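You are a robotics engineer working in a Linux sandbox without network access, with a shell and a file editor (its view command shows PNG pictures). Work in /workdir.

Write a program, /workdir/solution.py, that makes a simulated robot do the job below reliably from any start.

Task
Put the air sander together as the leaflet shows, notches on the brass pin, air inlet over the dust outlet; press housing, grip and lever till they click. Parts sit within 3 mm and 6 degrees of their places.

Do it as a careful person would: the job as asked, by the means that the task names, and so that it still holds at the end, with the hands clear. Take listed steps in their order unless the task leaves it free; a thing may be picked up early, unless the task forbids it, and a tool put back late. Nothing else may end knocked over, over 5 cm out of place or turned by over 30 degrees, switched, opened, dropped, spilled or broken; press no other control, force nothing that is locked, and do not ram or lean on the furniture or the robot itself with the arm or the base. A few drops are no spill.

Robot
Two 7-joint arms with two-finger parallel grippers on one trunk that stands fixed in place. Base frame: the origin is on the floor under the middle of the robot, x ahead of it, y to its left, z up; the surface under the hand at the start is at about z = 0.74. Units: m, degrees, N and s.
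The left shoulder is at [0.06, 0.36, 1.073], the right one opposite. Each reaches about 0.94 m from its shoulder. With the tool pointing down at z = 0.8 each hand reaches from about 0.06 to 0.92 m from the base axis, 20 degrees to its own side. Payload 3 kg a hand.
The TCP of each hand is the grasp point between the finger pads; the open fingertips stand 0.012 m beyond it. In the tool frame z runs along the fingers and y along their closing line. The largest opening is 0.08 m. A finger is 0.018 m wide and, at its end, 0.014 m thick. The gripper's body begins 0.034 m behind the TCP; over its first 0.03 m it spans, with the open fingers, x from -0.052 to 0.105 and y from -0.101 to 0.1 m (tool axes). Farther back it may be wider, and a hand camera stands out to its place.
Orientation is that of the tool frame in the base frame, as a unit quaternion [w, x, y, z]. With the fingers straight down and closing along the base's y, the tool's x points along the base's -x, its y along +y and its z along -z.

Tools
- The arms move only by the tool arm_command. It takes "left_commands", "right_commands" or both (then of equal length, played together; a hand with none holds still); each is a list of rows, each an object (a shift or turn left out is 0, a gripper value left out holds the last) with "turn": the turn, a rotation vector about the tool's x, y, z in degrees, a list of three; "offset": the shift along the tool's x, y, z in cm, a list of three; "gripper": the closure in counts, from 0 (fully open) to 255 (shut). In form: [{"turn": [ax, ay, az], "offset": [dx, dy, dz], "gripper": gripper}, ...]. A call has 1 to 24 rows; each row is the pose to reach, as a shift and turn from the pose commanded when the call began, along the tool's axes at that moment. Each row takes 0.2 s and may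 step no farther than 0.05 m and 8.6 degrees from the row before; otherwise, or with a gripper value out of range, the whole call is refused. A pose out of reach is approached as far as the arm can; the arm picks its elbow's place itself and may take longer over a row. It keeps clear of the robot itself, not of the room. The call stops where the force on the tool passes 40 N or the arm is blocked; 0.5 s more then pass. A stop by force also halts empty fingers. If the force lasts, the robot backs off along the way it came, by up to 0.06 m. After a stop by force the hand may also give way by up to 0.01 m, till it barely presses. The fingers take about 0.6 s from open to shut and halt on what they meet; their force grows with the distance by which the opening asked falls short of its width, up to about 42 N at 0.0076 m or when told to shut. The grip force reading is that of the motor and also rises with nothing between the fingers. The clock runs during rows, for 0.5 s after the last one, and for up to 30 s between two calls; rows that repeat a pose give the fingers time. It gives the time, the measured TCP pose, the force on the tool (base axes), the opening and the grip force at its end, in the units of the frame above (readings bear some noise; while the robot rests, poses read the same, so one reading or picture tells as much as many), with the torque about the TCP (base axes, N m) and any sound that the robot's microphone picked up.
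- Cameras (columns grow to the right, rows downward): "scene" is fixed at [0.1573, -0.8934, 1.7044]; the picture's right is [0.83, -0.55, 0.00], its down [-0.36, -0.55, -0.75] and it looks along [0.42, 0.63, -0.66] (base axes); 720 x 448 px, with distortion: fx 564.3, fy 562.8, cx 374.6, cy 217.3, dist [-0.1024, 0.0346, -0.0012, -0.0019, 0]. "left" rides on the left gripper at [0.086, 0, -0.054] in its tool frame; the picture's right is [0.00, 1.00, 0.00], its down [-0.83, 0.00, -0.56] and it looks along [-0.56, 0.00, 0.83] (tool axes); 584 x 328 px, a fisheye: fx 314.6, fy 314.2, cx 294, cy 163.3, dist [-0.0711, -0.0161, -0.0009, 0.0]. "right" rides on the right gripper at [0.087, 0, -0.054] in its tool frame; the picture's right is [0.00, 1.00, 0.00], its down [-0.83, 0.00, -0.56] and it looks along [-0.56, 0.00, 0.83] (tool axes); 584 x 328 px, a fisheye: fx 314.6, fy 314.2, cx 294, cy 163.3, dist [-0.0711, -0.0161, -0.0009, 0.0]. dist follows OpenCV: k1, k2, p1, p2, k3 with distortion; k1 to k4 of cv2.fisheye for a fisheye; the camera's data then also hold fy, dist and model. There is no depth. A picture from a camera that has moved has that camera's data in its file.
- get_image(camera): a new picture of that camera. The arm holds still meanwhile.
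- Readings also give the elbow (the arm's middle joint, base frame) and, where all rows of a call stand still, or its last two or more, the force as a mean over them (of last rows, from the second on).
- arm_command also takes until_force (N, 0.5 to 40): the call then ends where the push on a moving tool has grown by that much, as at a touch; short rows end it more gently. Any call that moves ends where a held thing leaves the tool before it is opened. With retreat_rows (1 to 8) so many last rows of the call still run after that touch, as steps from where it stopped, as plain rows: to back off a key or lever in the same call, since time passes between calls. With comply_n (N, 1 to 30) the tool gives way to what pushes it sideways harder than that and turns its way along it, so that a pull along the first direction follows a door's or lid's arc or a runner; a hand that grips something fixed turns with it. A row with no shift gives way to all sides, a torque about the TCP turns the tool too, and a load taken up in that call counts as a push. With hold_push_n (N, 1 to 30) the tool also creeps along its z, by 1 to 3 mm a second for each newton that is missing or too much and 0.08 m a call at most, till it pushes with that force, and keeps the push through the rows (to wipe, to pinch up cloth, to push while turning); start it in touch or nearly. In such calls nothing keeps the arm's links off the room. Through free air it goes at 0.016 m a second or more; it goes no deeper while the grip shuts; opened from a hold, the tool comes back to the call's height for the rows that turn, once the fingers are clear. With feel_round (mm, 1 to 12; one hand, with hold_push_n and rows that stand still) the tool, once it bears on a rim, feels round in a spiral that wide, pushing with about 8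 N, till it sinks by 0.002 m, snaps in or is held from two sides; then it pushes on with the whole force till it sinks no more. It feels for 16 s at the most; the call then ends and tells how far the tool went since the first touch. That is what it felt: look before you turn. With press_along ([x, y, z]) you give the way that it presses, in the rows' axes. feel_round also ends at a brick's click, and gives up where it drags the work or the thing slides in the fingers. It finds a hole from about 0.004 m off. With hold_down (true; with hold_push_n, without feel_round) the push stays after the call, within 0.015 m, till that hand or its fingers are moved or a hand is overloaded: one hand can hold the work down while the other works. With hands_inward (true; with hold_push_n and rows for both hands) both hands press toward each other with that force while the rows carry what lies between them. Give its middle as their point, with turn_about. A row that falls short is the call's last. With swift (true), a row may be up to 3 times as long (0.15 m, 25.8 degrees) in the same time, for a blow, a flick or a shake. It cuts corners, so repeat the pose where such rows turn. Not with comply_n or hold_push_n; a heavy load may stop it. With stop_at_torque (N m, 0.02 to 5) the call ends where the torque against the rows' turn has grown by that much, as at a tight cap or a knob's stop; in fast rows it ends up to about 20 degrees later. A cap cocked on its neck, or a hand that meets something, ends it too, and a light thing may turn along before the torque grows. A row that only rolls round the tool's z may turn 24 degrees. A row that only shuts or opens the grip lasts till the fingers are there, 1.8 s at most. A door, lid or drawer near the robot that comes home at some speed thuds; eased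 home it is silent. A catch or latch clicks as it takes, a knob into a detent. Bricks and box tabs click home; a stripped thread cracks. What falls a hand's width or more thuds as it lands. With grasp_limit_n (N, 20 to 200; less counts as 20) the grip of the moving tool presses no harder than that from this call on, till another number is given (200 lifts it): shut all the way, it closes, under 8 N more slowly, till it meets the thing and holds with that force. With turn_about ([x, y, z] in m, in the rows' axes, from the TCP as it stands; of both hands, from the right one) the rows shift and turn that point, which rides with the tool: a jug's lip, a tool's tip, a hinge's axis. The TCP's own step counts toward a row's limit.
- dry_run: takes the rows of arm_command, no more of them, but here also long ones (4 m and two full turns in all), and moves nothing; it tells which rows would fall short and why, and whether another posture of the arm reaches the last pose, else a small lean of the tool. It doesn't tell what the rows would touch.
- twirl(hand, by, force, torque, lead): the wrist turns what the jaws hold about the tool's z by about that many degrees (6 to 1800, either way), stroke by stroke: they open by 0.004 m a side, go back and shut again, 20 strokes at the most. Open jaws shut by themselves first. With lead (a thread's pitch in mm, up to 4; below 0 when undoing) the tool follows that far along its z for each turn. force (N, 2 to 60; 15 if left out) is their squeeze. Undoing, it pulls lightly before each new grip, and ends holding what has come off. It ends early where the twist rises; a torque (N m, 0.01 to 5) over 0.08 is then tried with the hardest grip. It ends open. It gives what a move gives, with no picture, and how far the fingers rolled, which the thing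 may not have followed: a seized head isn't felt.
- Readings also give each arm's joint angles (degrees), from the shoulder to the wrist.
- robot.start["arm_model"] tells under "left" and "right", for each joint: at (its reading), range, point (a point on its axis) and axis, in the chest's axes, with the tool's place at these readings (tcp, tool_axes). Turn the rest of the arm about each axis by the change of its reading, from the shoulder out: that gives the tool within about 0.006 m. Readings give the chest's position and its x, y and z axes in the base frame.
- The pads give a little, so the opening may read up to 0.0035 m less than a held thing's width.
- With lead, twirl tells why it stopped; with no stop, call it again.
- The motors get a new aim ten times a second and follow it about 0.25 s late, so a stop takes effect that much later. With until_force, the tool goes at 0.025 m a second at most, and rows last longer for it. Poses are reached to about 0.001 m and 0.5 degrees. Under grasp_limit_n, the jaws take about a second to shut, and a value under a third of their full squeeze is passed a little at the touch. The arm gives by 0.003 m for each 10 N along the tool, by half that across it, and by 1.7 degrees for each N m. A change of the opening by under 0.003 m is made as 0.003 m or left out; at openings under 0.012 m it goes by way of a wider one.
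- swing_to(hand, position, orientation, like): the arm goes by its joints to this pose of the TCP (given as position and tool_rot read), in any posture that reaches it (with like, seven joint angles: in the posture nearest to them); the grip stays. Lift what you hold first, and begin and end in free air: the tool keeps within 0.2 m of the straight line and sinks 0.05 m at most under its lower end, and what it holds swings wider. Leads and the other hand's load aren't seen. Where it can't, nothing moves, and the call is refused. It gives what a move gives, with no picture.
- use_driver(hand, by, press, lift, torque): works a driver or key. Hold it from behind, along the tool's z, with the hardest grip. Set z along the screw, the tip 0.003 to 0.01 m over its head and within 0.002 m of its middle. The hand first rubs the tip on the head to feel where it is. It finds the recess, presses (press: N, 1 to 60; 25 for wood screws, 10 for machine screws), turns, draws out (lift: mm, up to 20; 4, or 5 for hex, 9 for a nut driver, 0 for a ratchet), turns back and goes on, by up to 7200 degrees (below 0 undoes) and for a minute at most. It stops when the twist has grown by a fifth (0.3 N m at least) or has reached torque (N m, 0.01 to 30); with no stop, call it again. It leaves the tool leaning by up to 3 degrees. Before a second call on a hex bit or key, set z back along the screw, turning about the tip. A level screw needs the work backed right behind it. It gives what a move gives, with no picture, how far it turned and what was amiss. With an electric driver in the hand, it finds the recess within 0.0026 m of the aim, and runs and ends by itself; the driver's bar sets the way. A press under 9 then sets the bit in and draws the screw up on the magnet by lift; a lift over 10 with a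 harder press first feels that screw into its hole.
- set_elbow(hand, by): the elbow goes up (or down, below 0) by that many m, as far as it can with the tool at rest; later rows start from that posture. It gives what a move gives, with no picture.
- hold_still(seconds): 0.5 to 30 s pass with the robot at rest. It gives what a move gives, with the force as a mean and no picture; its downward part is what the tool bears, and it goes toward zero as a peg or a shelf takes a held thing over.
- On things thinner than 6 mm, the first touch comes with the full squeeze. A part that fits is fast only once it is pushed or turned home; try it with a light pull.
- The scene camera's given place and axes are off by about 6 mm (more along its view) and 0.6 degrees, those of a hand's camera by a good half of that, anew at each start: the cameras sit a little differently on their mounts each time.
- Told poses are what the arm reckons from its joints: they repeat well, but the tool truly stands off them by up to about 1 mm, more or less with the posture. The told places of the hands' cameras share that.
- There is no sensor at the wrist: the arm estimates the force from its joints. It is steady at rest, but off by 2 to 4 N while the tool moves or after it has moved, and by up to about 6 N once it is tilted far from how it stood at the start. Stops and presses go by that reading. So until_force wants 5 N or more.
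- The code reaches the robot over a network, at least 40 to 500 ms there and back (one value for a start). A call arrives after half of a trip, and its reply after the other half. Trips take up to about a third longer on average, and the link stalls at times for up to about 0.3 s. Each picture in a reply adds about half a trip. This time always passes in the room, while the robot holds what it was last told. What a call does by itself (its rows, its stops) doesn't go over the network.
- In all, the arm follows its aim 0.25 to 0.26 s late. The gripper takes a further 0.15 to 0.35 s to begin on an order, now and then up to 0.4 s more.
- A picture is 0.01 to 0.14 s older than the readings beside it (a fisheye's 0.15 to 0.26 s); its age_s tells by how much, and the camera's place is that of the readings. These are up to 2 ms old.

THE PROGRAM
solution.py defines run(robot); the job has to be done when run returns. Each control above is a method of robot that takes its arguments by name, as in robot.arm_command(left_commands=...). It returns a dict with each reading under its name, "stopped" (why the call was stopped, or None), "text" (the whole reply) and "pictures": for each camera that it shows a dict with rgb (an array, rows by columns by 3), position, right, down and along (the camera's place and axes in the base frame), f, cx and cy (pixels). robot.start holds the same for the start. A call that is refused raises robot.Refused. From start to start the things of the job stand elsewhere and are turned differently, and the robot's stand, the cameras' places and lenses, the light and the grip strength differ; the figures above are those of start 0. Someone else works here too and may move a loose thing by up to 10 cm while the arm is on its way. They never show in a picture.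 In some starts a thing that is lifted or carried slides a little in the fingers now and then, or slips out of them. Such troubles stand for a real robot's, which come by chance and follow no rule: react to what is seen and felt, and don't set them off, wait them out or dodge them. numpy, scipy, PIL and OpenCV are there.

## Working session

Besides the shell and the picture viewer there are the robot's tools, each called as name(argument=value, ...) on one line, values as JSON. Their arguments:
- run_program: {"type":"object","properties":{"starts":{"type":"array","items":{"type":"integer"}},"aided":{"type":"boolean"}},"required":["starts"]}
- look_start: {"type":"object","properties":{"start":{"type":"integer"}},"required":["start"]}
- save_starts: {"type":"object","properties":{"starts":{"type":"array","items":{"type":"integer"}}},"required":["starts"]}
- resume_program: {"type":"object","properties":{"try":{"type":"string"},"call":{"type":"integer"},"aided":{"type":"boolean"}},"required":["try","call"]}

Start 0 reads:
clock: 0.0
left_position: [0.5513, 0.2782, 1.0313]
left_tool_rot: [0.0, -0.001, 1.0, 0.0]
left_force: [0.0, 0.0, 0.0]
left_ft_torque: [0.0, 0.0, 0.0]
left_opening: 0.0799
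left_finger_force: 0.0
left_joint angles: [5.7, -5.7, 3.7, 131.5, 0.5, 54.3, 9.2]
left_elbow: [0.109, 0.3498, 1.3961]
right_position: [0.5681, -0.1945, 1.0444]
right_tool_rot: [0.001, -0.001, 1.0, 0.0]
right_force: [0.0, 0.0, 0.0]
right_ft_torque: [0.0, 0.0, 0.0]
right_opening: 0.0799
right_finger_force: 0.0
right_joint angles: [14.0, -0.8, 4.0, 123.6, 0.0, 57.1, 17.9]
right_elbow: [0.1349, -0.335, 1.39]
chest position: [0.0, -0.0001, 1.0731]
chest axes: [[1.0, 0.0004, 0.0], [-0.0004, 1.0, 0.0], [0.0, 0.0, 1.0]]
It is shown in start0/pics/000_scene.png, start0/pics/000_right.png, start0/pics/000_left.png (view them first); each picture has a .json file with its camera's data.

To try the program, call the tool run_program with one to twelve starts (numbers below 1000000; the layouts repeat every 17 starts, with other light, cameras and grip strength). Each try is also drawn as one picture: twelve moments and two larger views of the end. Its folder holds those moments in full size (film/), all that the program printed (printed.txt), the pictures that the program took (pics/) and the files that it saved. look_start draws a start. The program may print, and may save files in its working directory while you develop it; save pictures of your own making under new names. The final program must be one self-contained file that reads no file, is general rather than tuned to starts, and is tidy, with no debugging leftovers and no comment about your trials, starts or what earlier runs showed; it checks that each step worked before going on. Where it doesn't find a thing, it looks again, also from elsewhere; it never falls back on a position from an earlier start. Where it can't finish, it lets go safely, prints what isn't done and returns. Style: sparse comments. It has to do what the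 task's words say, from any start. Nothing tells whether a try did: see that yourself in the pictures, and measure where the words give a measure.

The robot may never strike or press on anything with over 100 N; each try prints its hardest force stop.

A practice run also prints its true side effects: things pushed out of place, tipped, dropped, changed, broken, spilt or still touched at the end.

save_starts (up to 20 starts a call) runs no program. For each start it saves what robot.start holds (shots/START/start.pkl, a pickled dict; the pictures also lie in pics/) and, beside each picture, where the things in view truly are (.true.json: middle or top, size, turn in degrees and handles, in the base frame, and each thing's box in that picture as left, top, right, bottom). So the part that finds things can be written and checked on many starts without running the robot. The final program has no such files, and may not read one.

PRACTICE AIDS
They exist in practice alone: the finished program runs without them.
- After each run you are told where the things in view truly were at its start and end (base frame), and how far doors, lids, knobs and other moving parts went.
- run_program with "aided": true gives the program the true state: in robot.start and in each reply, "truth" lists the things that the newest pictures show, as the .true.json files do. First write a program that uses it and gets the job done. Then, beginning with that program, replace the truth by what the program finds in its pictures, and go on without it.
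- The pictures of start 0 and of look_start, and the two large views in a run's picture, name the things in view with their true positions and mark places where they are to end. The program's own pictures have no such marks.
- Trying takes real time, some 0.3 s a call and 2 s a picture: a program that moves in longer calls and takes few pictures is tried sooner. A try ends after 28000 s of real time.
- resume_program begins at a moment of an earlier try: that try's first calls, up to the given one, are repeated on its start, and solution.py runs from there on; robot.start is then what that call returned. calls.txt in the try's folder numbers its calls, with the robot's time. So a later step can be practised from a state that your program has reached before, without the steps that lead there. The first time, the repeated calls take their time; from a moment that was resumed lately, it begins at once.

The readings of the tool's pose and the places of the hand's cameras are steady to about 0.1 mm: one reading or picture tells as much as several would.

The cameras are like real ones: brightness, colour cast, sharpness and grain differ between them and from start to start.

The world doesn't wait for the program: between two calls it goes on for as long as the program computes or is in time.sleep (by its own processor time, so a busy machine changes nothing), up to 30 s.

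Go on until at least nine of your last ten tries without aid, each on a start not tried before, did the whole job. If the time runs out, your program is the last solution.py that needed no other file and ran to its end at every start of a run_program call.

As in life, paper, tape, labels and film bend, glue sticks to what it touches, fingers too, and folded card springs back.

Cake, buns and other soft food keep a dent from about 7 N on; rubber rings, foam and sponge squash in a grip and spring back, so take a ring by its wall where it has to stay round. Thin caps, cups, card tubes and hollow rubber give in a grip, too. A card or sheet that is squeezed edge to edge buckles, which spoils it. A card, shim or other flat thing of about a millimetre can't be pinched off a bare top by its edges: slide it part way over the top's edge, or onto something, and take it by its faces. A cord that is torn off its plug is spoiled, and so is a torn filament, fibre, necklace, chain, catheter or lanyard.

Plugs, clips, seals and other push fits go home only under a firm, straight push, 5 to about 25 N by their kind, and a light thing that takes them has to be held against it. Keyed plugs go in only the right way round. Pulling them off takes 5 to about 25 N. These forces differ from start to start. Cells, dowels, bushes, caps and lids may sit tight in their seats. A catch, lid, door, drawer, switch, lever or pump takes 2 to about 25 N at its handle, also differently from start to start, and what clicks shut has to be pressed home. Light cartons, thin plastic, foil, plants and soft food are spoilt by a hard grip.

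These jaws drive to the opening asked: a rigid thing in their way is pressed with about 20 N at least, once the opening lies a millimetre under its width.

```bash
cd /workdir; ls -laR . | head -50; cat start0/pics/*.json; nproc; python3 -c "import cv2, numpy, scipy; print(cv2.__version__, numpy.__version__, scipy.__version__)"; python3 --version
```

```text
.:
total 16
drwxr-xr-x  4 agent agent 4096 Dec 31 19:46 .
drwxr-xr-x 22 root  root  4096 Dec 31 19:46 ..
drwxr-xr-x  2 agent agent 4096 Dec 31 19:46 pics
drwxr-xr-x  3 agent agent 4096 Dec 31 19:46 start0

./pics:
total 8
drwxr-xr-x 2 agent agent 4096 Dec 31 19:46 .
drwxr-xr-x 4 agent agent 4096 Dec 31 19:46 ..

./start0:
total 12
drwxr-xr-x 3 agent agent 4096 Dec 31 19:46 .
drwxr-xr-x 4 agent agent 4096 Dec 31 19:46 ..
drwxr-xr-x 2 agent agent 4096 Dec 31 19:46 pics

./start0/pics:
total 1104
drwxr-xr-x 2 agent agent   4096 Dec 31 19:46 .
drwxr-xr-x 3 agent agent   4096 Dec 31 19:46 ..
-rw-r--r-- 1 agent agent    271 Jan  1  1970 000_left.json
-rw-r--r-- 1 agent agent 299946 Jan  1  1970 000_left.png
-rw-r--r-- 1 agent agent    272 Jan  1  1970 000_right.json
-rw-r--r-- 1 agent agent 289047 Jan  1  1970 000_right.png
-rw-r--r-- 1 agent agent    277 Jan  1  1970 000_scene.json
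-rw-r--r-- 1 agent agent 515386 Jan  1  1970 000_scene.png
{"position": [0.4651, 0.2783, 1.0854], "right": [0.0001, 1.0, -0.0007], "down": [0.8276, 0.0003, 0.5613], "along": [0.5613, -0.0006, -0.8276], "f": 314.6, "cx": 294.0, "cy": 163.3, "fy": 314.2, "dist": [-0.0711, -0.0161, -0.0009, 0.0], "model": "fisheye", "age_s": 0.183}{"position": [0.481, -0.1933, 1.0977], "right": [-0.0001, 1.0, -0.0007], "down": [0.8268, 0.0005, 0.5625], "along": [0.5625, -0.0006, -0.8268], "f": 314.6, "cx": 294.0, "cy": 163.3, "fy": 314.2, "dist": [-0.0711, -0.0161, -0.0009, 0.0], "model": "fisheye", "age_s": 0.209}{"position": [0.1573, -0.8934, 1.7044], "right": [0.8334, -0.5526, 0.0], "down": [-0.3631, -0.5475, -0.7539], "along": [0.4166, 0.6283, -0.657], "f": 564.3, "cx": 374.6, "cy": 217.3, "fy": 562.8, "dist": [-0.1024, 0.0346, -0.0012, -0.0019, 0], "model": "radial", "age_s": 0.11}2
4.12.0 2.3.5 1.16.1
Python 3.13.15
```

View /workdir/start0/pics/000_scene.png

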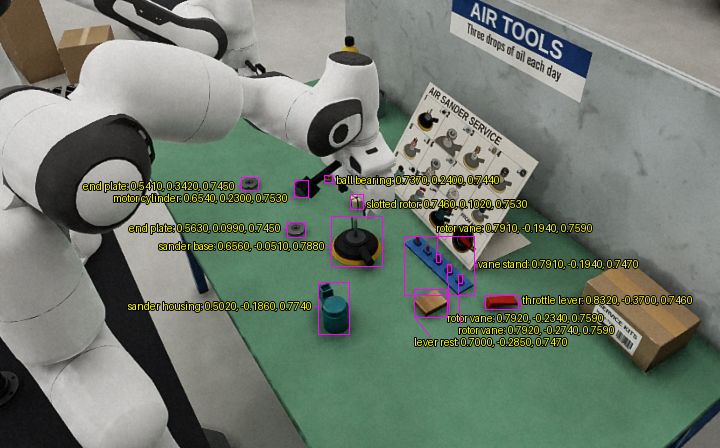

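View /workdir/start0/pics/000_right.png

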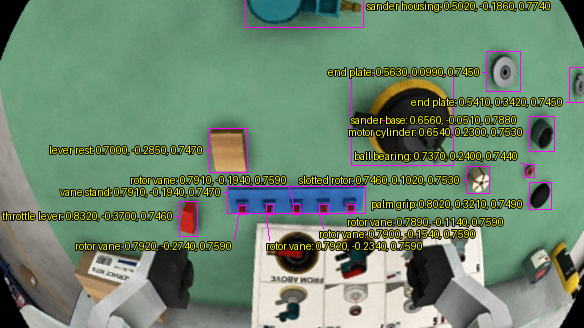

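View /workdir/start0/pics/000_left.png

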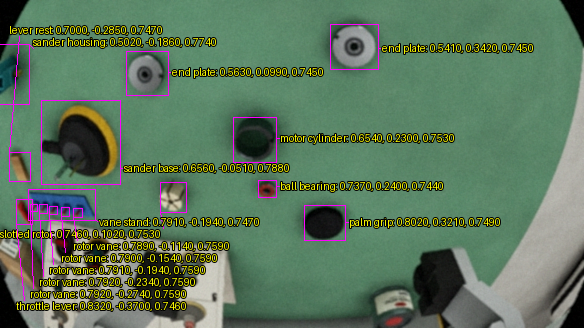

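save_starts(starts=[0,1,2,3,4,5,6,7,8,9,10,11,12,13,14,15,16])

```text
shots/0: start.pkl, pics/000_scene.true.json, pics/000_right.true.json, pics/000_left.true.json
shots/1: start.pkl, pics/000_scene.true.json, pics/000_right.true.json, pics/000_left.true.json
shots/2: start.pkl, pics/000_scene.true.json, pics/000_right.true.json, pics/000_left.true.json
shots/3: start.pkl, pics/000_scene.true.json, pics/000_right.true.json, pics/000_left.true.json
shots/4: start.pkl, pics/000_scene.true.json, pics/000_right.true.json, pics/000_left.true.json
shots/5: start.pkl, pics/000_scene.true.json, pics/000_right.true.json, pics/000_left.true.json
shots/6: start.pkl, pics/000_scene.true.json, pics/000_right.true.json, pics/000_left.true.json
shots/7: start.pkl, pics/000_scene.true.json, pics/000_right.true.json, pics/000_left.true.json
shots/8: start.pkl, pics/000_scene.true.json, pics/000_right.true.json, pics/000_left.true.json
shots/9: start.pkl, pics/000_scene.true.json, pics/000_right.true.json, pics/000_left.true.json
shots/10: start.pkl, pics/000_scene.true.json, pics/000_right.true.json, pics/000_left.true.json
shots/11: start.pkl, pics/000_scene.true.json, pics/000_right.true.json, pics/000_left.true.json
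shots/12: start.pkl, pics/000_scene.true.json, pics/000_right.true.json, pics/000_left.true.json
shots/13: start.pkl, pics/000_scene.true.json, pics/000_right.true.json, pics/000_left.true.json
shots/14: start.pkl, pics/000_scene.true.json, pics/000_right.true.json, pics/000_left.true.json
shots/15: start.pkl, pics/000_scene.true.json, pics/000_right.true.json, pics/000_left.true.json
shots/16: start.pkl, pics/000_scene.true.json, pics/000_right.true.json, pics/000_left.true.json
```

look_start(start=1)

```text
clock: 0.0
left_position: [0.536, 0.3781, 1.0065]
left_tool_rot: [-0.001, -0.001, 1.0, 0.0]
left_force: [0.0, 0.0, 0.0]
left_ft_torque: [0.0, 0.0, 0.0]
left_opening: 0.0799
left_finger_force: 0.1
left_joint angles: [-3.0, -7.4, 0.9, 137.3, 0.1, 50.1, -2.1]
left_elbow: [0.101, 0.3611, 1.3971]
right_position: [0.5984, -0.1517, 1.0857]
right_tool_rot: [0.001, -0.001, 1.0, 0.0]
right_force: [0.0, 0.0, 0.0]
right_ft_torque: [0.0, 0.0, 0.0]
right_opening: 0.0799
right_finger_force: 0.0
right_joint angles: [16.4, 4.4, 4.9, 110.9, -0.4, 64.7, 21.4]
right_elbow: [0.16, -0.3231, 1.3821]
chest position: [0.0001, 0.0001, 1.073]
chest axes: [[1.0, 0.0004, 0.0], [-0.0004, 1.0, 0.0], [0.0, 0.0, 1.0]]
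pictures: runs/002_start1/pics/000_scene.png, runs/002_start1/pics/000_right.png, runs/002_start1/pics/000_left.png
```

```bash
cd /workdir; ls shots/0 shots/0/pics; python3 -c "
import json
d=json.load(open('shots/0/pics/000_scene.true.json'))
print(type(d))
for t in (d if isinstance(d,list) else d.items()): print(t)
d=json.load(open('shots/0/pics/000_right.true.json'))
for t in (d if isinstance(d,list) else d.items()): print(t)
import pickle
s=pickle.load(open('shots/0/start.pkl','rb'))
for k,v in s.items():
    if k!='pictures': print(k,':',v)
for k,v in s['pictures'].items(): print(k,{a:b for a,b in v.items() if a!='rgb'})
"
```

```text
shots/0:
pics
start.pkl

shots/0/pics:
000_left.json
000_left.png
000_left.true.json
000_right.json
000_right.png
000_right.true.json
000_scene.json
000_scene.png
000_scene.true.json
<class 'dict'>
('time_s', 0.0)
('things', [{'name': 'sander base', 'centre': [0.656, -0.051, 0.788], 'size': [0.148, 0.125, 0.097], 'yaw': -99.0, 'tilt': 0, 'foot_top_z': [0.74, 0.837], 'box': [331, 216, 382, 266]}, {'name': 'end plate', 'centre': [0.563, 0.099, 0.745], 'size': [0.048, 0.048, 0.01], 'yaw': -100.0, 'tilt': 0, 'foot_top_z': [0.74, 0.75], 'box': [287, 222, 305, 237]}, {'name': 'end plate', 'centre': [0.541, 0.342, 0.745], 'size': [0.048, 0.048, 0.01], 'yaw': 62.0, 'tilt': 0, 'foot_top_z': [0.74, 0.75], 'box': [241, 177, 258, 190]}, {'name': 'motor cylinder', 'centre': [0.654, 0.23, 0.753], 'size': [0.048, 0.048, 0.026], 'yaw': -79.0, 'tilt': 0, 'foot_top_z': [0.74, 0.766], 'box': [294, 180, 308, 197]}, {'name': 'slotted rotor', 'centre': [0.746, 0.102, 0.753], 'size': [0.034, 0.034, 0.026], 'yaw': -36.0, 'tilt': 0, 'foot_top_z': [0.74, 0.766], 'box': [350, 194, 363, 209]}, {'name': 'rotor vane', 'centre': [0.789, -0.114, 0.759], 'size': [0.01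, 0.003, 0.025], 'yaw': -89.0, 'tilt': 0, 'foot_top_z': [0.746, 0.771]}, {'name': 'rotor vane', 'centre': [0.79, -0.154, 0.759], 'size': [0.01, 0.003, 0.025], 'yaw': -89.0, 'tilt': 0, 'foot_top_z': [0.746, 0.771]}, {'name': 'rotor vane', 'centre': [0.791, -0.194, 0.759], 'size': [0.01, 0.003, 0.025], 'yaw': -89.0, 'tilt': 0, 'foot_top_z': [0.746, 0.771], 'box': [436, 254, 440, 262]}, {'name': 'rotor vane', 'centre': [0.792, -0.234, 0.759], 'size': [0.01, 0.003, 0.025], 'yaw': -89.0, 'tilt': 0, 'foot_top_z': [0.746, 0.771], 'box': [447, 264, 451, 272]}, {'name': 'rotor vane', 'centre': [0.792, -0.274, 0.759], 'size': [0.01, 0.003, 0.025], 'yaw': -89.0, 'tilt': 0, 'foot_top_z': [0.746, 0.771], 'box': [458, 274, 462, 283]}, {'name': 'ball bearing', 'centre': [0.737, 0.24, 0.744], 'size': [0.024, 0.024, 0.009], 'yaw': 42.0, 'tilt': 0, 'foot_top_z': [0.74, 0.749], 'box': [324, 175, 332, 182]}, {'name': 'sander housing', 'centre': [0.502, -0.186, 0.774], 'size': [0.115, 0.058, 0.068], 'yaw': 83.0, 'tilt': 0, 'foot_top_z': [0.74, 0.808], 'box': [318, 282, 349, 334]}, {'name': 'palm grip', 'centre': [0.802, 0.321, 0.749], 'size': [0.059, 0.059, 0.018], 'yaw': 60.0, 'tilt': 0, 'foot_top_z': [0.74, 0.758]}, {'name': 'throttle lever', 'centre': [0.832, -0.37, 0.746], 'size': [0.07, 0.026, 0.023], 'yaw': 162.0, 'tilt': 14, 'foot_top_z': [0.726, 0.766], 'box': [485, 295, 518, 309]}, {'name': 'lever rest', 'centre': [0.7, -0.285, 0.747], 'size': [0.044, 0.06, 0.014], 'yaw': -90.0, 'tilt': 0, 'foot_top_z': [0.74, 0.754], 'box': [414, 289, 447, 317]}, {'name': 'vane stand', 'centre': [0.791, -0.194, 0.747], 'size': [0.203, 0.048, 0.015], 'yaw': -89.0, 'tilt': 0, 'foot_top_z': [0.74, 0.755], 'box': [404, 236, 474, 295]}])
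('time_s', 0.0)
('things', [{'name': 'sander base', 'centre': [0.656, -0.051, 0.788], 'size': [0.148, 0.125, 0.097], 'yaw': -99.0, 'tilt': 0, 'foot_top_z': [0.74, 0.837], 'box': [351, 75, 453, 165]}, {'name': 'end plate', 'centre': [0.563, 0.099, 0.745], 'size': [0.048, 0.048, 0.01], 'yaw': -100.0, 'tilt': 0, 'foot_top_z': [0.74, 0.75], 'box': [486, 51, 520, 91]}, {'name': 'end plate', 'centre': [0.541, 0.342, 0.745], 'size': [0.048, 0.048, 0.01], 'yaw': 62.0, 'tilt': 0, 'foot_top_z': [0.74, 0.75], 'box': [569, 67, 589, 102]}, {'name': 'motor cylinder', 'centre': [0.654, 0.23, 0.753], 'size': [0.048, 0.048, 0.026], 'yaw': -79.0, 'tilt': 0, 'foot_top_z': [0.74, 0.766], 'box': [529, 116, 554, 151]}, {'name': 'slotted rotor', 'centre': [0.746, 0.102, 0.753], 'size': [0.034, 0.034, 0.026], 'yaw': -36.0, 'tilt': 0, 'foot_top_z': [0.74, 0.766], 'box': [466, 166, 489, 193]}, {'name': 'rotor vane', 'centre': [0.789, -0.114, 0.759], 'size': [0.01, 0.003, 0.025], 'yaw': -89.0, 'tilt': 0, 'foot_top_z': [0.746, 0.771], 'box': [347, 204, 355, 212]}, {'name': 'rotor vane', 'centre': [0.79, -0.154, 0.759], 'size': [0.01, 0.003, 0.025], 'yaw': -89.0, 'tilt': 0, 'foot_top_z': [0.746, 0.771], 'box': [319, 204, 328, 214]}, {'name': 'rotor vane', 'centre': [0.791, -0.194, 0.759], 'size': [0.01, 0.003, 0.025], 'yaw': -89.0, 'tilt': 0, 'foot_top_z': [0.746, 0.771], 'box': [293, 204, 300, 214]}, {'name': 'rotor vane', 'centre': [0.792, -0.234, 0.759], 'size': [0.01, 0.003, 0.025], 'yaw': -89.0, 'tilt': 0, 'foot_top_z': [0.746, 0.771], 'box': [266, 204, 273, 214]}, {'name': 'rotor vane', 'centre': [0.792, -0.274, 0.759], 'size': [0.01, 0.003, 0.025], 'yaw': -89.0, 'tilt': 0, 'foot_top_z': [0.746, 0.771], 'box': [238, 205, 246, 214]}, {'name': 'ball bearing', 'centre': [0.737, 0.24, 0.744], 'size':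 [0.024, 0.024, 0.009], 'yaw': 42.0, 'tilt': 0, 'foot_top_z': [0.74, 0.749], 'box': [524, 164, 534, 177]}, {'name': 'sander housing', 'centre': [0.502, -0.186, 0.774], 'size': [0.115, 0.058, 0.068], 'yaw': 83.0, 'tilt': 0, 'foot_top_z': [0.74, 0.808], 'box': [245, -28, 363, 27]}, {'name': 'palm grip', 'centre': [0.802, 0.321, 0.749], 'size': [0.059, 0.059, 0.018], 'yaw': 60.0, 'tilt': 0, 'foot_top_z': [0.74, 0.758], 'box': [529, 182, 551, 209]}, {'name': 'throttle lever', 'centre': [0.832, -0.37, 0.746], 'size': [0.07, 0.026, 0.023], 'yaw': 162.0, 'tilt': 14, 'foot_top_z': [0.726, 0.766], 'box': [179, 201, 197, 236]}, {'name': 'lever rest', 'centre': [0.7, -0.285, 0.747], 'size': [0.044, 0.06, 0.014], 'yaw': -90.0, 'tilt': 0, 'foot_top_z': [0.74, 0.754], 'box': [209, 128, 247, 172]}, {'name': 'vane stand', 'centre': [0.791, -0.194, 0.747], 'size': [0.203, 0.048, 0.015], 'yaw': -89.0, 'tilt': 0, 'foot_top_z': [0.74, 0.755], 'box': [227, 186, 365, 213]}])
stopped : None
text : clock: 0.0
left_position: [0.5513, 0.2782, 1.0313]
left_tool_rot: [0.0, -0.001, 1.0, 0.0]
left_force: [0.0, 0.0, 0.0]
left_ft_torque: [0.0, 0.0, 0.0]
left_opening: 0.0799
left_finger_force: 0.0
left_joint angles: [5.7, -5.7, 3.7, 131.5, 0.5, 54.3, 9.2]
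left_elbow: [0.109, 0.3498, 1.3961]
right_position: [0.5681, -0.1945, 1.0444]
right_tool_rot: [0.001, -0.001, 1.0, 0.0]
right_force: [0.0, 0.0, 0.0]
right_ft_torque: [0.0, 0.0, 0.0]
right_opening: 0.0799
right_finger_force: 0.0
right_joint angles: [14.0, -0.8, 4.0, 123.6, 0.0, 57.1, 17.9]
right_elbow: [0.1349, -0.335, 1.39]
chest position: [0.0, -0.0001, 1.0731]
chest axes: [[1.0, 0.0004, 0.0], [-0.0004, 1.0, 0.0], [0.0, 0.0, 1.0]]
clock : 0.0
left_position : [0.5513, 0.2782, 1.0313]
left_tool_rot : [0.0, -0.001, 1.0, 0.0]
left_force : [0.0, 0.0, 0.0]
left_ft_torque : [0.0, 0.0, 0.0]
left_opening : 0.0799
left_finger_force : 0.0
left_joint angles : [5.7, -5.7, 3.7, 131.5, 0.5, 54.3, 9.2]
left_elbow : [0.109, 0.3498, 1.3961]
right_position : [0.5681, -0.1945, 1.0444]
right_tool_rot : [0.001, -0.001, 1.0, 0.0]
right_force : [0.0, 0.0, 0.0]
right_ft_torque : [0.0, 0.0, 0.0]
right_opening : 0.0799
right_finger_force : 0.0
right_joint angles : [14.0, -0.8, 4.0, 123.6, 0.0, 57.1, 17.9]
right_elbow : [0.1349, -0.335, 1.39]
chest position : [0.0, -0.0001, 1.0731]
chest axes : [[1.0, 0.0004, 0.0], [-0.0004, 1.0, 0.0], [0.0, 0.0, 1.0]]
arm_model : {'left': {'at': [5.72, -5.74, 3.67, 131.46, 0.45, 54.31, 9.17], 'range': [[-164.0, 164.0], [-99.0, 99.0], [-164.0, 164.0], [6.0, 174.0], [-164.0, 164.0], [-33.0, 179.0], [-209.0, 119.0]], 'point': [[0.06, 0.36, 0.0], [0.06, 0.36, 0.0], [0.0286, 0.3632, 0.3144], [0.1095, 0.3497, 0.3226], [0.4648, 0.2921, 0.1654], [0.4648, 0.2921, 0.1654], [0.5516, 0.2781, 0.0583]], 'axis': [[0.0, 0.0, -1.0], [0.0997, 0.995, 0.0], [0.0995, -0.01, -0.995], [0.163, 0.9866, 0.0064], [-0.8015, 0.1286, 0.584], [0.1584, 0.9874, 0.0], [0.0006, -0.0001, 1.0]], 'slides': [False, False, False, False, False, False, False], 'tcp': [0.5516, 0.2781, -0.0417], 'tool_axes':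 [[-1.0, -0.0009, 0.0006], [-0.0009, 1.0, 0.0001], [-0.0006, 0.0001, -1.0]]}, 'right': {'at': [14.02, -0.76, 3.99, 123.56, 0.05, 57.13, 17.91], 'range': [[-164.0, 164.0], [-99.0, 99.0], [-164.0, 164.0], [6.0, 174.0], [-164.0, 164.0], [-33.0, 179.0], [-209.0, 119.0]], 'point': [[0.06, -0.36, 0.0], [0.06, -0.36, 0.0], [0.0559, -0.361, 0.316], [0.1344, -0.3355, 0.3171], [0.4839, -0.2221, 0.1784], [0.4839, -0.2221, 0.1784], [0.5677, -0.1949, 0.0714]], 'axis': [[0.0, 0.0, 1.0], [-0.2422, 0.9702, 0.0], [-0.0128, -0.0032, 0.9999], [-0.3091, 0.951, -0.0009], [0.7995, 0.2593, -0.5418], [-0.3087, 0.9512, -0.0002], [0.0011, 0.0001, -1.0]], 'slides': [False, False, False, False, False, False, False], 'tcp': [0.5678, -0.1949, -0.0286], 'tool_axes': [[-1.0, -0.0013, -0.0011], [-0.0013, 1.0, 0.0001], [0.0011, 0.0001, -1.0]]}}
scene {'position': array([ 0.1573, -0.8934,  1.7044]), 'right': array([ 0.8334, -0.5526,  0.    ]), 'down': array([-0.3631, -0.5475, -0.7539]), 'along': array([ 0.4166,  0.6283, -0.657 ]), 'f': 564.3, 'cx': 374.6, 'cy': 217.3, 'fy': 562.8, 'dist': array([-0.1024,  0.0346, -0.0012, -0.0019,  0.    ]), 'model': 'radial', 'age_s': 0.11}
right {'position': array([ 0.481 , -0.1933,  1.0977]), 'right': array([-1.e-04,  1.e+00, -7.e-04]), 'down': array([8.268e-01, 5.000e-04, 5.625e-01]), 'along': array([ 5.625e-01, -6.000e-04, -8.268e-01]), 'f': 314.6, 'cx': 294.0, 'cy': 163.3, 'fy': 314.2, 'dist': array([-0.0711, -0.0161, -0.0009,  0.    ]), 'model': 'fisheye', 'age_s': 0.209}
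left {'position': array([0.4651, 0.2783, 1.0854]), 'right': array([ 1.e-04,  1.e+00, -7.e-04]), 'down': array([8.276e-01, 3.000e-04, 5.613e-01]), 'along': array([ 5.613e-01, -6.000e-04, -8.276e-01]), 'f': 314.6, 'cx': 294.0, 'cy': 163.3, 'fy': 314.2, 'dist': array([-0.0711, -0.0161, -0.0009,  0.    ]), 'model': 'fisheye', 'age_s': 0.183}
```

View /workdir/runs/002_start1/pics/000_scene.png

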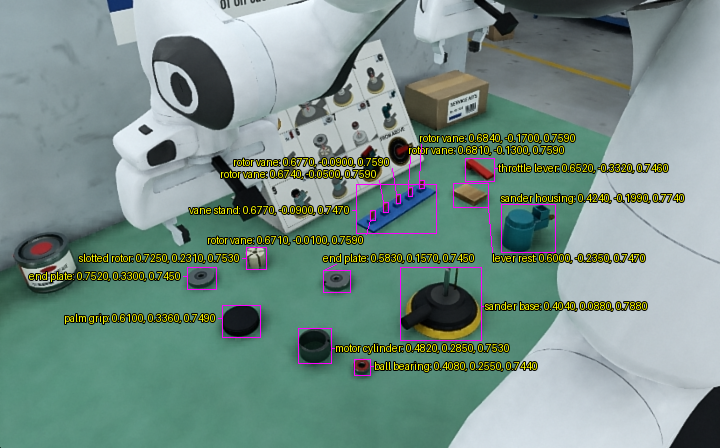

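```bash
cd /workdir; mkdir -p dev; cat > dev/tab.py <<'E'
import json,pickle,numpy as np,cv2
for s in range(17):
    seen={}
    for c in ('scene','left','right'):
        for t in json.load(open(f'shots/{s}/pics/000_{c}.true.json'))['things']:
            seen[(t['name'],tuple(t['centre']))]=t
    st=pickle.load(open(f'shots/{s}/start.pkl','rb'))
    print('--',s,st['left_position'],st['right_position'],st['pictures']['scene']['position'])
    print('   '+' | '.join(f"{t['name'].split()[-1]} {t['centre'][0]:.2f},{t['centre'][1]:.2f},{t['centre'][2]:.3f} {t['yaw']:.0f}" for k,t in sorted(seen.items()) if t['name']!='rotor vane'))
ims=[cv2.imread(f'shots/{s}/pics/000_scene.png') for s in range(17)]
for k in range(0,16,4):
    cv2.imwrite(f'dev/m{k}.png',np.vstack([np.hstack(ims[k:k+2]),np.hstack(ims[k+2:k+4])]))
E
python3 dev/tab.py
```

```text
-- 0 [0.5513, 0.2782, 1.0313] [0.5681, -0.1945, 1.0444] [ 0.1573 -0.8934  1.7044]
   bearing 0.74,0.24,0.744 42 | plate 0.54,0.34,0.745 62 | plate 0.56,0.10,0.745 -100 | rest 0.70,-0.28,0.747 -90 | cylinder 0.65,0.23,0.753 -79 | grip 0.80,0.32,0.749 60 | base 0.66,-0.05,0.788 -99 | housing 0.50,-0.19,0.774 83 | rotor 0.75,0.10,0.753 -36 | lever 0.83,-0.37,0.746 162 | stand 0.79,-0.19,0.747 -89
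-- 1 [0.536, 0.3781, 1.0065] [0.5984, -0.1517, 1.0857] [-0.0088  0.6232  1.3996]
   bearing 0.41,0.26,0.744 -19 | plate 0.58,0.16,0.745 -105 | plate 0.75,0.33,0.745 152 | rest 0.60,-0.23,0.747 -90 | cylinder 0.48,0.28,0.753 42 | grip 0.61,0.34,0.749 19 | base 0.40,0.09,0.788 85 | housing 0.42,-0.20,0.774 -107 | rotor 0.72,0.23,0.753 -118 | lever 0.65,-0.33,0.746 0 | stand 0.68,-0.09,0.747 -85
-- 2 [0.638, 0.1273, 0.9924] [0.5501, -0.3964, 1.0377] [-0.0909 -0.5926  1.3907]
   bearing 0.52,0.03,0.744 36 | plate 0.38,0.23,0.745 -152 | plate 0.63,0.08,0.745 -8 | rest 0.60,-0.39,0.747 -90 | cylinder 0.39,0.05,0.753 -110 | grip 0.73,0.10,0.749 139 | base 0.49,-0.15,0.788 -135 | housing 0.43,-0.35,0.774 62 | rotor 0.59,-0.01,0.753 92 | lever 0.67,-0.12,0.746 -157 | stand 0.70,-0.30,0.747 -92
-- 3 [0.57, 0.2902, 1.0246] [0.4628, -0.2375, 1.0443] [ 0.3364 -0.0082  1.7773]
   bearing 0.64,0.13,0.744 48 | plate 0.57,0.25,0.745 -25 | plate 0.80,0.30,0.745 -41 | rest 0.65,-0.28,0.747 -90 | cylinder 0.65,0.04,0.753 97 | grip 0.74,0.21,0.749 -156 | base 0.51,0.10,0.788 -49 | housing 0.70,-0.04,0.774 -4 | rotor 0.48,0.32,0.753 104 | lever 0.61,-0.20,0.746 101 | stand 0.75,-0.21,0.747 -89
-- 4 [0.5109, 0.3773, 1.0488] [0.4962, -0.1536, 1.0673] [0.2242 0.0915 1.7763]
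   bearing 0.63,0.21,0.744 143 | plate 0.48,0.42,0.745 -61 | plate 0.79,0.38,0.745 -135 | rest 0.60,-0.23,0.747 -90 | cylinder 0.56,0.32,0.753 -99 | grip 0.69,0.31,0.749 5 | base 0.42,0.06,0.788 167 | housing 0.38,-0.12,0.774 -162 | rotor 0.69,0.15,0.753 -17 | lever 0.68,-0.24,0.746 -11 | stand 0.62,-0.07,0.747 -120
-- 5 [0.6408, 0.264, 1.0211] [0.6298, -0.2946, 1.0451] [0.0184 0.5964 1.3749]
   bearing 0.63,0.26,0.744 -158 | plate 0.70,0.45,0.745 -6 | plate 0.71,0.27,0.745 -48 | rest 0.70,-0.23,0.747 -90 | cylinder 0.78,0.18,0.753 28 | grip 0.54,0.20,0.749 13 | base 0.51,0.05,0.788 -85 | housing 0.72,0.07,0.774 88 | rotor 0.64,0.18,0.753 172 | lever 0.64,0.04,0.746 -105 | stand 0.80,-0.14,0.747 -92
-- 6 [0.4445, 0.2793, 1.001] [0.6381, -0.2621, 1.0866] [0.6459 0.5552 1.5789]
   bearing 0.71,0.38,0.744 -119 | plate 0.49,0.17,0.745 178 | plate 0.77,0.02,0.745 -166 | rest 0.75,-0.23,0.747 -90 | cylinder 0.73,0.19,0.753 32 | grip 0.83,0.32,0.749 -171 | base 0.65,0.04,0.788 -84 | housing 0.70,-0.13,0.774 -108 | rotor 0.59,0.18,0.753 -70 | lever 0.57,-0.20,0.746 -104 | stand 0.83,-0.13,0.747 -88
-- 7 [0.5929, 0.2096, 1.0257] [0.6432, -0.2565, 1.0325] [0.1468 0.8256 1.1353]
   bearing 0.75,0.14,0.744 29 | plate 0.52,0.11,0.745 76 | plate 0.54,0.24,0.745 11 | rest 0.70,-0.28,0.747 -90 | cylinder 0.68,0.11,0.753 123 | grip 0.59,0.39,0.749 93 | base 0.53,-0.01,0.788 4 | housing 0.55,-0.18,0.774 152 | rotor 0.68,0.27,0.753 -123 | lever 0.67,0.02,0.746 -114 | stand 0.80,-0.24,0.747 -82
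-- 8 [0.5263, 0.185, 0.9992] [0.58, -0.2185, 1.0367] [0.1395 0.0667 1.807 ]
   bearing 0.58,0.42,0.744 67 | plate 0.37,0.35,0.745 38 | plate 0.44,0.15,0.745 -171 | rest 0.60,-0.28,0.747 -90 | cylinder 0.50,0.07,0.753 149 | grip 0.57,0.30,0.749 -135 | base 0.63,0.03,0.788 -73 | housing 0.41,0.02,0.774 88 | rotor 0.58,-0.18,0.753 -72 | lever 0.73,-0.39,0.746 20 | stand 0.68,-0.19,0.747 -90
-- 9 [0.5301, 0.1468, 1.0068] [0.495, -0.3929, 0.9897] [ 0.1349 -0.3034  2.0331]
   bearing 0.58,0.25,0.744 -126 | plate 0.41,0.24,0.745 82 | plate 0.50,0.18,0.745 126 | rest 0.60,-0.34,0.747 -90 | cylinder 0.69,-0.04,0.753 -9 | grip 0.58,0.08,0.749 148 | base 0.53,-0.08,0.788 -85 | housing 0.57,-0.23,0.774 130 | rotor 0.67,0.12,0.753 26 | lever 0.78,-0.31,0.746 -13 | stand 0.69,-0.27,0.747 -88
-- 10 [0.5467, 0.4345, 1.062] [0.5399, -0.1792, 1.041] [0.4197 0.9602 1.0606]
   bearing 0.68,0.40,0.744 -149 | plate 0.52,0.23,0.745 128 | plate 0.63,0.30,0.745 8 | rest 0.60,-0.23,0.747 -90 | cylinder 0.72,0.32,0.753 -93 | grip 0.55,0.42,0.749 107 | base 0.47,0.07,0.788 -162 | housing 0.68,0.10,0.774 -100 | rotor 0.40,0.37,0.753 9 | lever 0.67,-0.28,0.746 80 | stand 0.69,-0.11,0.747 -85
-- 11 [0.5359, 0.3716, 1.0277] [0.5409, -0.183, 1.0565] [ 0.2498 -0.973   1.6999]
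   bearing 0.70,0.17,0.744 154 | plate 0.46,0.15,0.745 172 | plate 0.82,0.29,0.745 91 | rest 0.70,-0.28,0.747 -90 | cylinder 0.69,0.26,0.753 97 | grip 0.59,0.41,0.749 143 | base 0.55,0.02,0.788 27 | housing 0.48,-0.12,0.774 -172 | rotor 0.64,0.16,0.753 120 | lever 0.87,-0.33,0.746 38 | stand 0.80,-0.09,0.747 -73
-- 12 [0.4902, 0.2222, 0.9999] [0.6195, -0.2901, 1.091] [ 0.3253 -0.0835  1.7052]
   bearing 0.58,0.06,0.744 143 | plate 0.50,0.11,0.745 -156 | plate 0.74,0.02,0.745 126 | rest 0.70,-0.34,0.747 -90 | cylinder 0.71,0.14,0.753 126 | grip 0.48,0.28,0.749 131 | base 0.61,-0.07,0.788 178 | housing 0.66,-0.22,0.774 -1 | rotor 0.79,0.25,0.753 -115 | lever 0.44,-0.26,0.746 8 | stand 0.76,-0.14,0.747 -92
-- 13 [0.4985, 0.2093, 1.0706] [0.5372, -0.2159, 1.028] [0.3113 0.6618 1.3608]
   bearing 0.42,0.16,0.744 -133 | plate 0.41,-0.00,0.745 150 | plate 0.43,0.09,0.745 -142 | rest 0.60,-0.34,0.747 -90 | cylinder 0.63,0.26,0.753 -72 | grip 0.47,0.29,0.749 103 | base 0.58,-0.03,0.788 -176 | housing 0.42,-0.29,0.774 114 | rotor 0.59,-0.23,0.753 45 | lever 0.38,-0.16,0.746 97 | stand 0.69,-0.22,0.747 -99
-- 14 [0.4795, 0.2089, 1.0267] [0.5663, -0.2373, 1.0816] [ 0.224  -1.0181  1.5853]
   bearing 0.74,0.07,0.744 -4 | plate 0.65,0.11,0.745 151 | plate 0.80,0.01,0.745 36 | rest 0.75,-0.39,0.747 -90 | cylinder 0.90,0.27,0.753 105 | grip 0.56,0.15,0.749 -178 | base 0.68,-0.04,0.788 -103 | housing 0.66,-0.23,0.774 57 | rotor 0.86,0.09,0.753 51 | lever 0.64,-0.40,0.746 124 | stand 0.84,-0.27,0.747 -81
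-- 15 [0.496, 0.2503, 1.0165] [0.6082, -0.1989, 1.0517] [0.4968 0.2732 1.7226]
   bearing 0.83,0.07,0.744 -122 | plate 0.55,-0.02,0.745 -145 | plate 0.72,0.22,0.745 156 | rest 0.75,-0.28,0.747 -90 | cylinder 0.62,0.26,0.753 -70 | grip 0.74,0.34,0.749 12 | base 0.70,0.01,0.788 -93 | housing 0.61,-0.17,0.774 114 | rotor 0.56,0.06,0.753 88 | lever 0.63,-0.33,0.746 -12 | stand 0.83,-0.19,0.747 -85
-- 16 [0.6544, 0.196, 1.0101] [0.5501, -0.3232, 1.0105] [ 0.5228 -0.7642  1.4085]
   bearing 0.76,0.23,0.744 128 | plate 0.66,0.20,0.745 -84 | plate 0.78,0.06,0.745 110 | rest 0.65,-0.34,0.747 -90 | cylinder 0.49,-0.10,0.753 56 | grip 0.69,0.07,0.749 -132 | base 0.61,-0.09,0.788 -91 | housing 0.49,-0.25,0.774 155 | rotor 0.73,-0.05,0.753 -104 | lever 0.79,-0.09,0.746 -78 | stand 0.76,-0.27,0.747 -87
```

View /workdir/dev/m0.png

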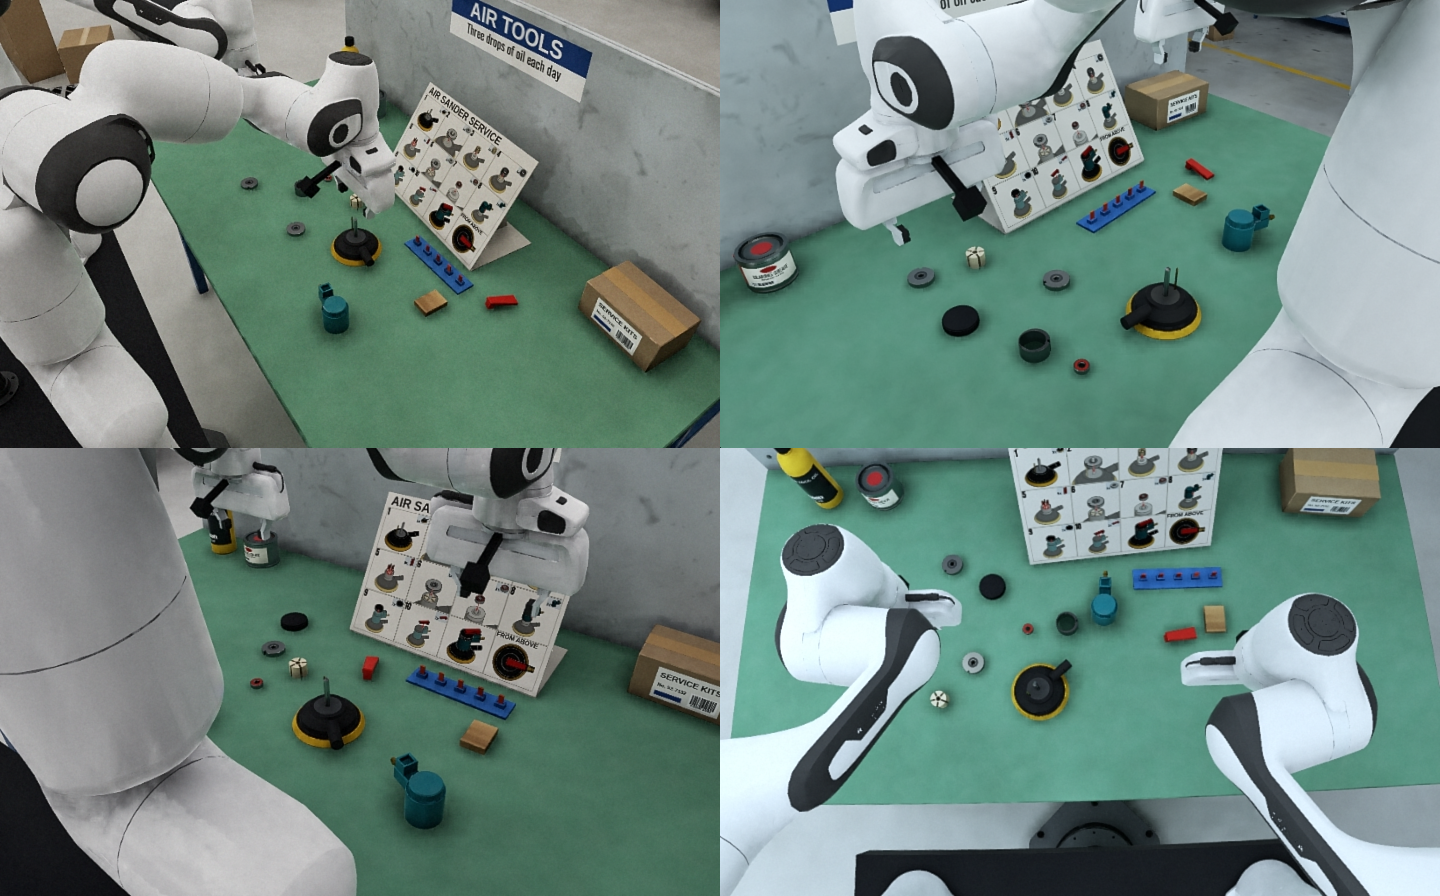

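View /workdir/dev/m4.png

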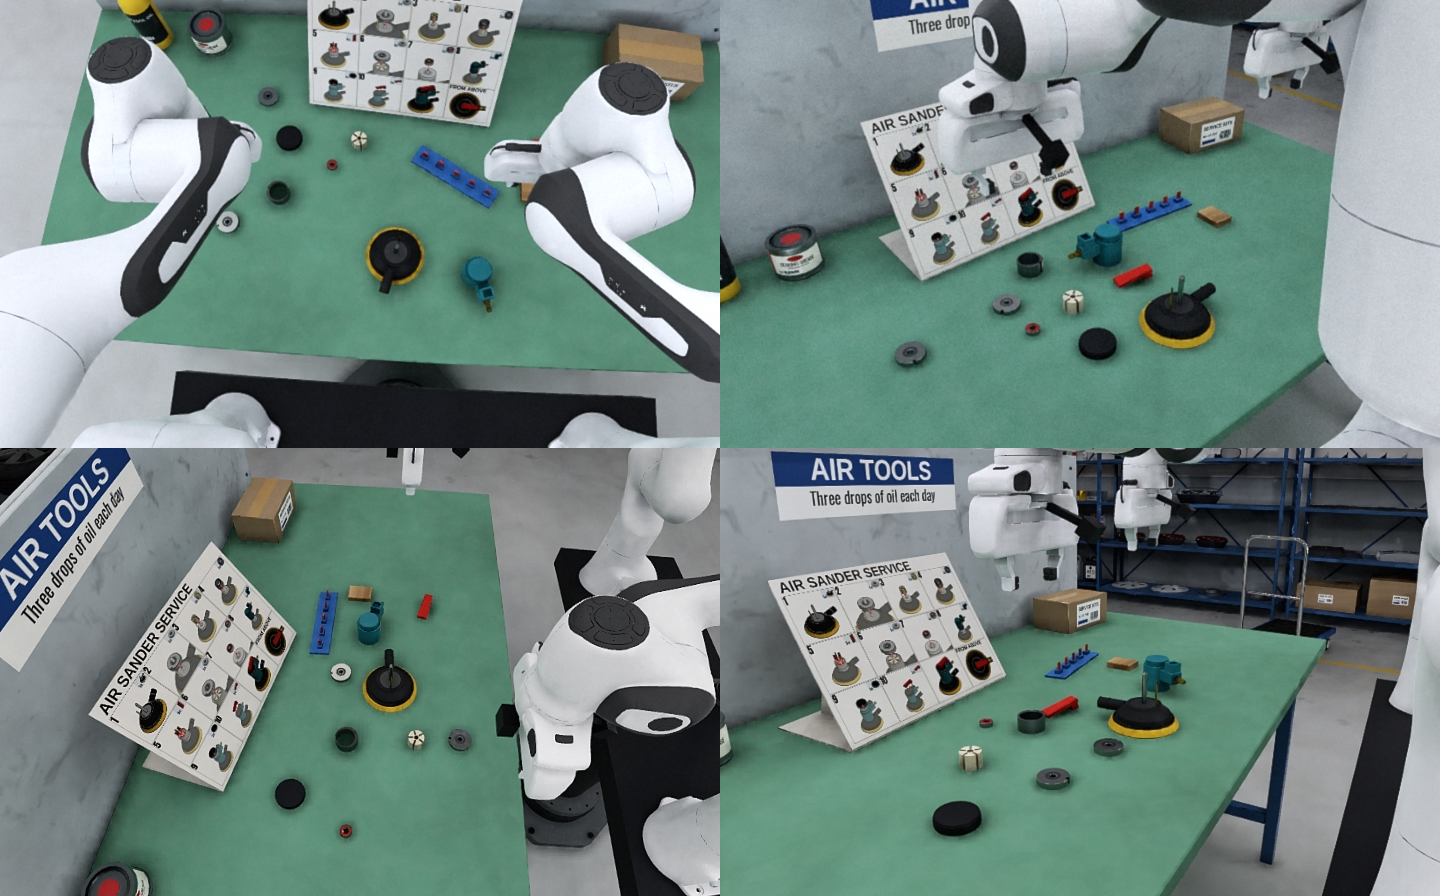

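```bash
cd /workdir; cat > dev/lib0.py <<'E'
import numpy as np, cv2, pickle, math, os, time
from scipy.spatial.transform import Rotation as Rot

def Rq(q): return Rot.from_quat([q[1],q[2],q[3],q[0]]).as_matrix()
def qR(R):
    q=Rot.from_matrix(R).as_quat(); return [float(q[3]),float(q[0]),float(q[1]),float(q[2])]
def Rz(d): return Rot.from_euler('z',d,degrees=True).as_matrix()
def Ry(d): return Rot.from_euler('y',d,degrees=True).as_matrix()
def Rx(d): return Rot.from_euler('x',d,degrees=True).as_matrix()
DOWN=np.diag([-1.,1,-1])
def down(yaw=0,pitch=0): return Rz(yaw)@Ry(pitch)@DOWN
CAM=np.array([.0865,0,-.054]); ALONG=np.array([-.562,0,.827])

class Bot:
    def __init__(s,robot):
        s.r=robot; s.last=robot.start; s.n=0; s.log=[]
    def pose(s,h):
        return np.array(s.last[h+'_position'],float),Rq(s.last[h+'_tool_rot'])
    def cmd(s,h,rows,**k):
        s.last=s.r.arm_command(**{h+'_commands':rows},**k)
        return s.last
    def move(s,h,p,R=None,grip=None,step=.045,**k):
        p0,R0=s.pose(h)
        if R is None: R=R0
        d=R0.T@(np.array(p)-p0); rv=Rot.from_matrix(R0.T@R).as_rotvec(degrees=True)
        n=max(1,math.ceil(np.linalg.norm(d)/step),math.ceil(np.linalg.norm(rv)/8.2))
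        m=min(n,24)
        rows=[{'offset':list(map(float,d*100*(i+1)/n)),'turn':list(map(float,rv*(i+1)/n))} for i in range(m)]
        if grip is not None:
            for r in rows: r['gripper']=grip
        o=s.cmd(h,rows,**k)
        if m<n and not o['stopped']: return s.move(h,p,R,grip,step,**k)
        if o['stopped']: print('stopped',o['stopped'])
        return o
    def shot(s,c,tag=''):
        o=s.r.get_image(camera=c)
        pic=o['pictures'][c]
        s.log.append(dict(tag=tag,cam=c,pic=pic,truth=o.get('truth'),state={k:v for k,v in s.last.items() if k not in('pictures','truth','arm_model')}))
        return pic
    def aim(s,h,target,dist,yaw=0,pitch=0):
        R=down(yaw,pitch)
        return np.array(target)-R@(CAM+ALONG*dist),R
    def save(s):
        pickle.dump(s.log,open('log.pkl','wb'))
E
cat > dev/ex1.py <<'E'
def run(robot):
    b=Bot(robot)
    print(os.getcwd(), os.listdir('.'))
    print(robot.start.keys())
    print([m for m in dir(robot) if not m.startswith('_')])
    t=time.time()
    o=b.move('left',[.5,.45,1.05],down())
    print(o.keys()); print(o['text']); print(o['pictures'].keys(), time.time()-t)
    b.move('right',[.62,-.05,1.0],down(0,-20))
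    b.shot('right','leaf')
    for y in (-.13,-.02,.09):
        for z,x in ((.95,.99),(.83,.92)):
            p,R=b.aim('right',[x,y,z],.22,0,-35)
            o=b.move('right',p,R)
            print(p,o['right_position'],o['right_joint angles'])
            b.shot('right','leaf')
    b.shot('scene')
    b.save()
E
cat dev/lib0.py dev/ex1.py > solution.py
```

```text
(no output)
```

run_program(starts=[0], aided=true)

```text
start 0: the program ran to its end; ended at 18 s after 16 calls; force stops 0; side effects: none; picture: runs/003_start0/film.png
truly, at the start (base frame, m): sander base middle [0.656, -0.051, 0.788], turned -99.0 degrees; end plate middle [0.563, 0.099, 0.745], turned -100.0 degrees; end plate middle [0.541, 0.342, 0.745], turned 62.0 degrees; motor cylinder middle [0.654, 0.23, 0.753], turned -79.0 degrees; slotted rotor middle [0.746, 0.102, 0.753], turned -36.0 degrees; rotor vane middle [0.789, -0.114, 0.759], turned -89.0 degrees; rotor vane middle [0.79, -0.154, 0.759], turned -89.0 degrees; rotor vane middle [0.791, -0.194, 0.759], turned -89.0 degrees; rotor vane middle [0.792, -0.234, 0.759], turned -89.0 degrees; rotor vane middle [0.792, -0.274, 0.759], turned -89.0 degrees; ball bearing middle [0.737, 0.24, 0.744], turned 42.0 degrees; sander housing middle [0.502, -0.186, 0.774], turned 83.0 degrees; palm grip middle [0.802, 0.321, 0.749], turned 60.0 degrees; throttle lever middle [0.832, -0.37, 0.746], turned 162.0 degrees; lever rest middle [0.7, -0.285, 0.747], turned -90.0 degrees; vane stand middle [0.791, -0.194, 0.747], turned -89.0 degrees
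truly, at the end (base frame, m): sander base middle [0.656, -0.051, 0.788], turned -99.0 degrees; end plate middle [0.563, 0.099, 0.745], turned -100.0 degrees; end plate middle [0.541, 0.342, 0.745], turned 62.0 degrees; motor cylinder middle [0.654, 0.23, 0.753], turned -79.0 degrees; slotted rotor middle [0.746, 0.102, 0.753], turned -36.0 degrees; rotor vane middle [0.789, -0.114, 0.759], turned -89.0 degrees; rotor vane middle [0.79, -0.154, 0.759], turned -89.0 degrees; rotor vane middle [0.791, -0.194, 0.759], turned -89.0 degrees; rotor vane middle [0.792, -0.234, 0.759], turned -89.0 degrees; rotor vane middle [0.792, -0.274, 0.759], turned -89.0 degrees; ball bearing middle [0.737, 0.24, 0.744], turned 42.0 degrees; sander housing middle [0.502, -0.186, 0.774], turned 83.0 degrees; palm grip middle [0.802, 0.321, 0.749], turned 60.0 degrees; throttle lever middle [0.832, -0.37, 0.746], turned 162.0 degrees; leaflet middle [0.947, -0.052, 0.873], turned -94.0 degrees; vane stand middle [0.791, -0.194, 0.747], turned -89.0 degrees
/workdir/runs/003_start0 ['.link', 'solution.py', 'printed.txt', 'pics']
dict_keys(['stopped', 'text', 'clock', 'left_position', 'left_tool_rot', 'left_force', 'left_ft_torque', 'left_opening', 'left_finger_force', 'left_joint angles', 'left_elbow', 'right_position', 'right_tool_rot', 'right_force', 'right_ft_torque', 'right_opening', 'right_finger_force', 'right_joint angles', 'right_elbow', 'chest position', 'chest axes', 'truth', 'pictures', 'arm_model'])
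['Refused', 'start']
dict_keys(['stopped', 'text', 'clock', 'left_position', 'left_tool_rot', 'left_force', 'left_ft_torque', 'left_opening', 'left_finger_force', 'left_joint angles', 'left_elbow', 'right_position', 'right_tool_rot', 'right_force', 'right_ft_torque', 'right_opening', 'right_finger_force', 'right_joint angles', 'right_elbow', "left joints allow a turn about the tool's z of", 'chest position', 'chest axes', 'truth', 'pictures'])
clock: 1.7
left_position: [0.4997, 0.4499, 1.0499]
left_tool_rot: [0.0, 0.0, 1.0, -0.002]
left_force: [-0.8, 0.8, 1.0]
left_ft_torque: [-0.06, -0.21, -0.01]
left_opening: 0.0799
left_finger_force: 0.1
left_joint angles: [-3.3, -15.6, -8.1, 138.9, -2.4, 56.6, -9.7]
left_elbow: [0.0531, 0.3709, 1.399]
right_position: [0.5681, -0.1947, 1.0444]
right_tool_rot: [0.001, -0.001, 1.0, 0.0]
right_force: [1.2, 0.5, -0.8]
right_ft_torque: [-0.1, 0.07, -0.06]
right_opening: 0.0799
right_finger_force: 0.0
right_joint angles: [14.0, -0.7, 4.0, 123.5, 0.0, 57.1, 17.9]
right_elbow: [0.1349, -0.335, 1.39]
left joints allow a turn about the tool's z of: [240.0, -130.0]
chest position: [0.0, -0.0002, 1.0731]
chest axes: [[1.0, 0.0, 0.0], [0.0, 1.0, 0.0001], [0.0, -0.0001, 1.0]]
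dict_keys([]) 0.8007245063781738
[ 0.88619332 -0.13        1.03349968] [0.8864, -0.1304, 1.0337] [14.3, 46.5, 3.2, 66.0, -19.5, 35.6, 28.5]
[ 0.81619332 -0.13        0.91349968] [0.8173, -0.1297, 0.9137] [20.8, 42.6, -5.9, 91.3, -27.1, 13.4, 42.4]
[ 0.88619332 -0.02        1.03349968] [0.8862, -0.0193, 1.0326] [24.3, 62.0, 0.3, 38.3, -18.9, 48.8, 32.9]
[ 0.81619332 -0.02        0.91349968] [0.816, -0.0195, 0.9128] [29.3, 49.8, -6.3, 77.4, -26.4, 23.4, 48.3]
[0.88619332 0.09       1.03349968] [0.8598, 0.0497, 0.9914] [30.1, 71.4, -1.9, 27.0, -18.3, 51.8, 37.1]
[0.81619332 0.09       0.91349968] [0.8162, 0.0904, 0.9126] [32.7, 64.5, 0.2, 50.0, -30.4, 38.8, 52.4]
```

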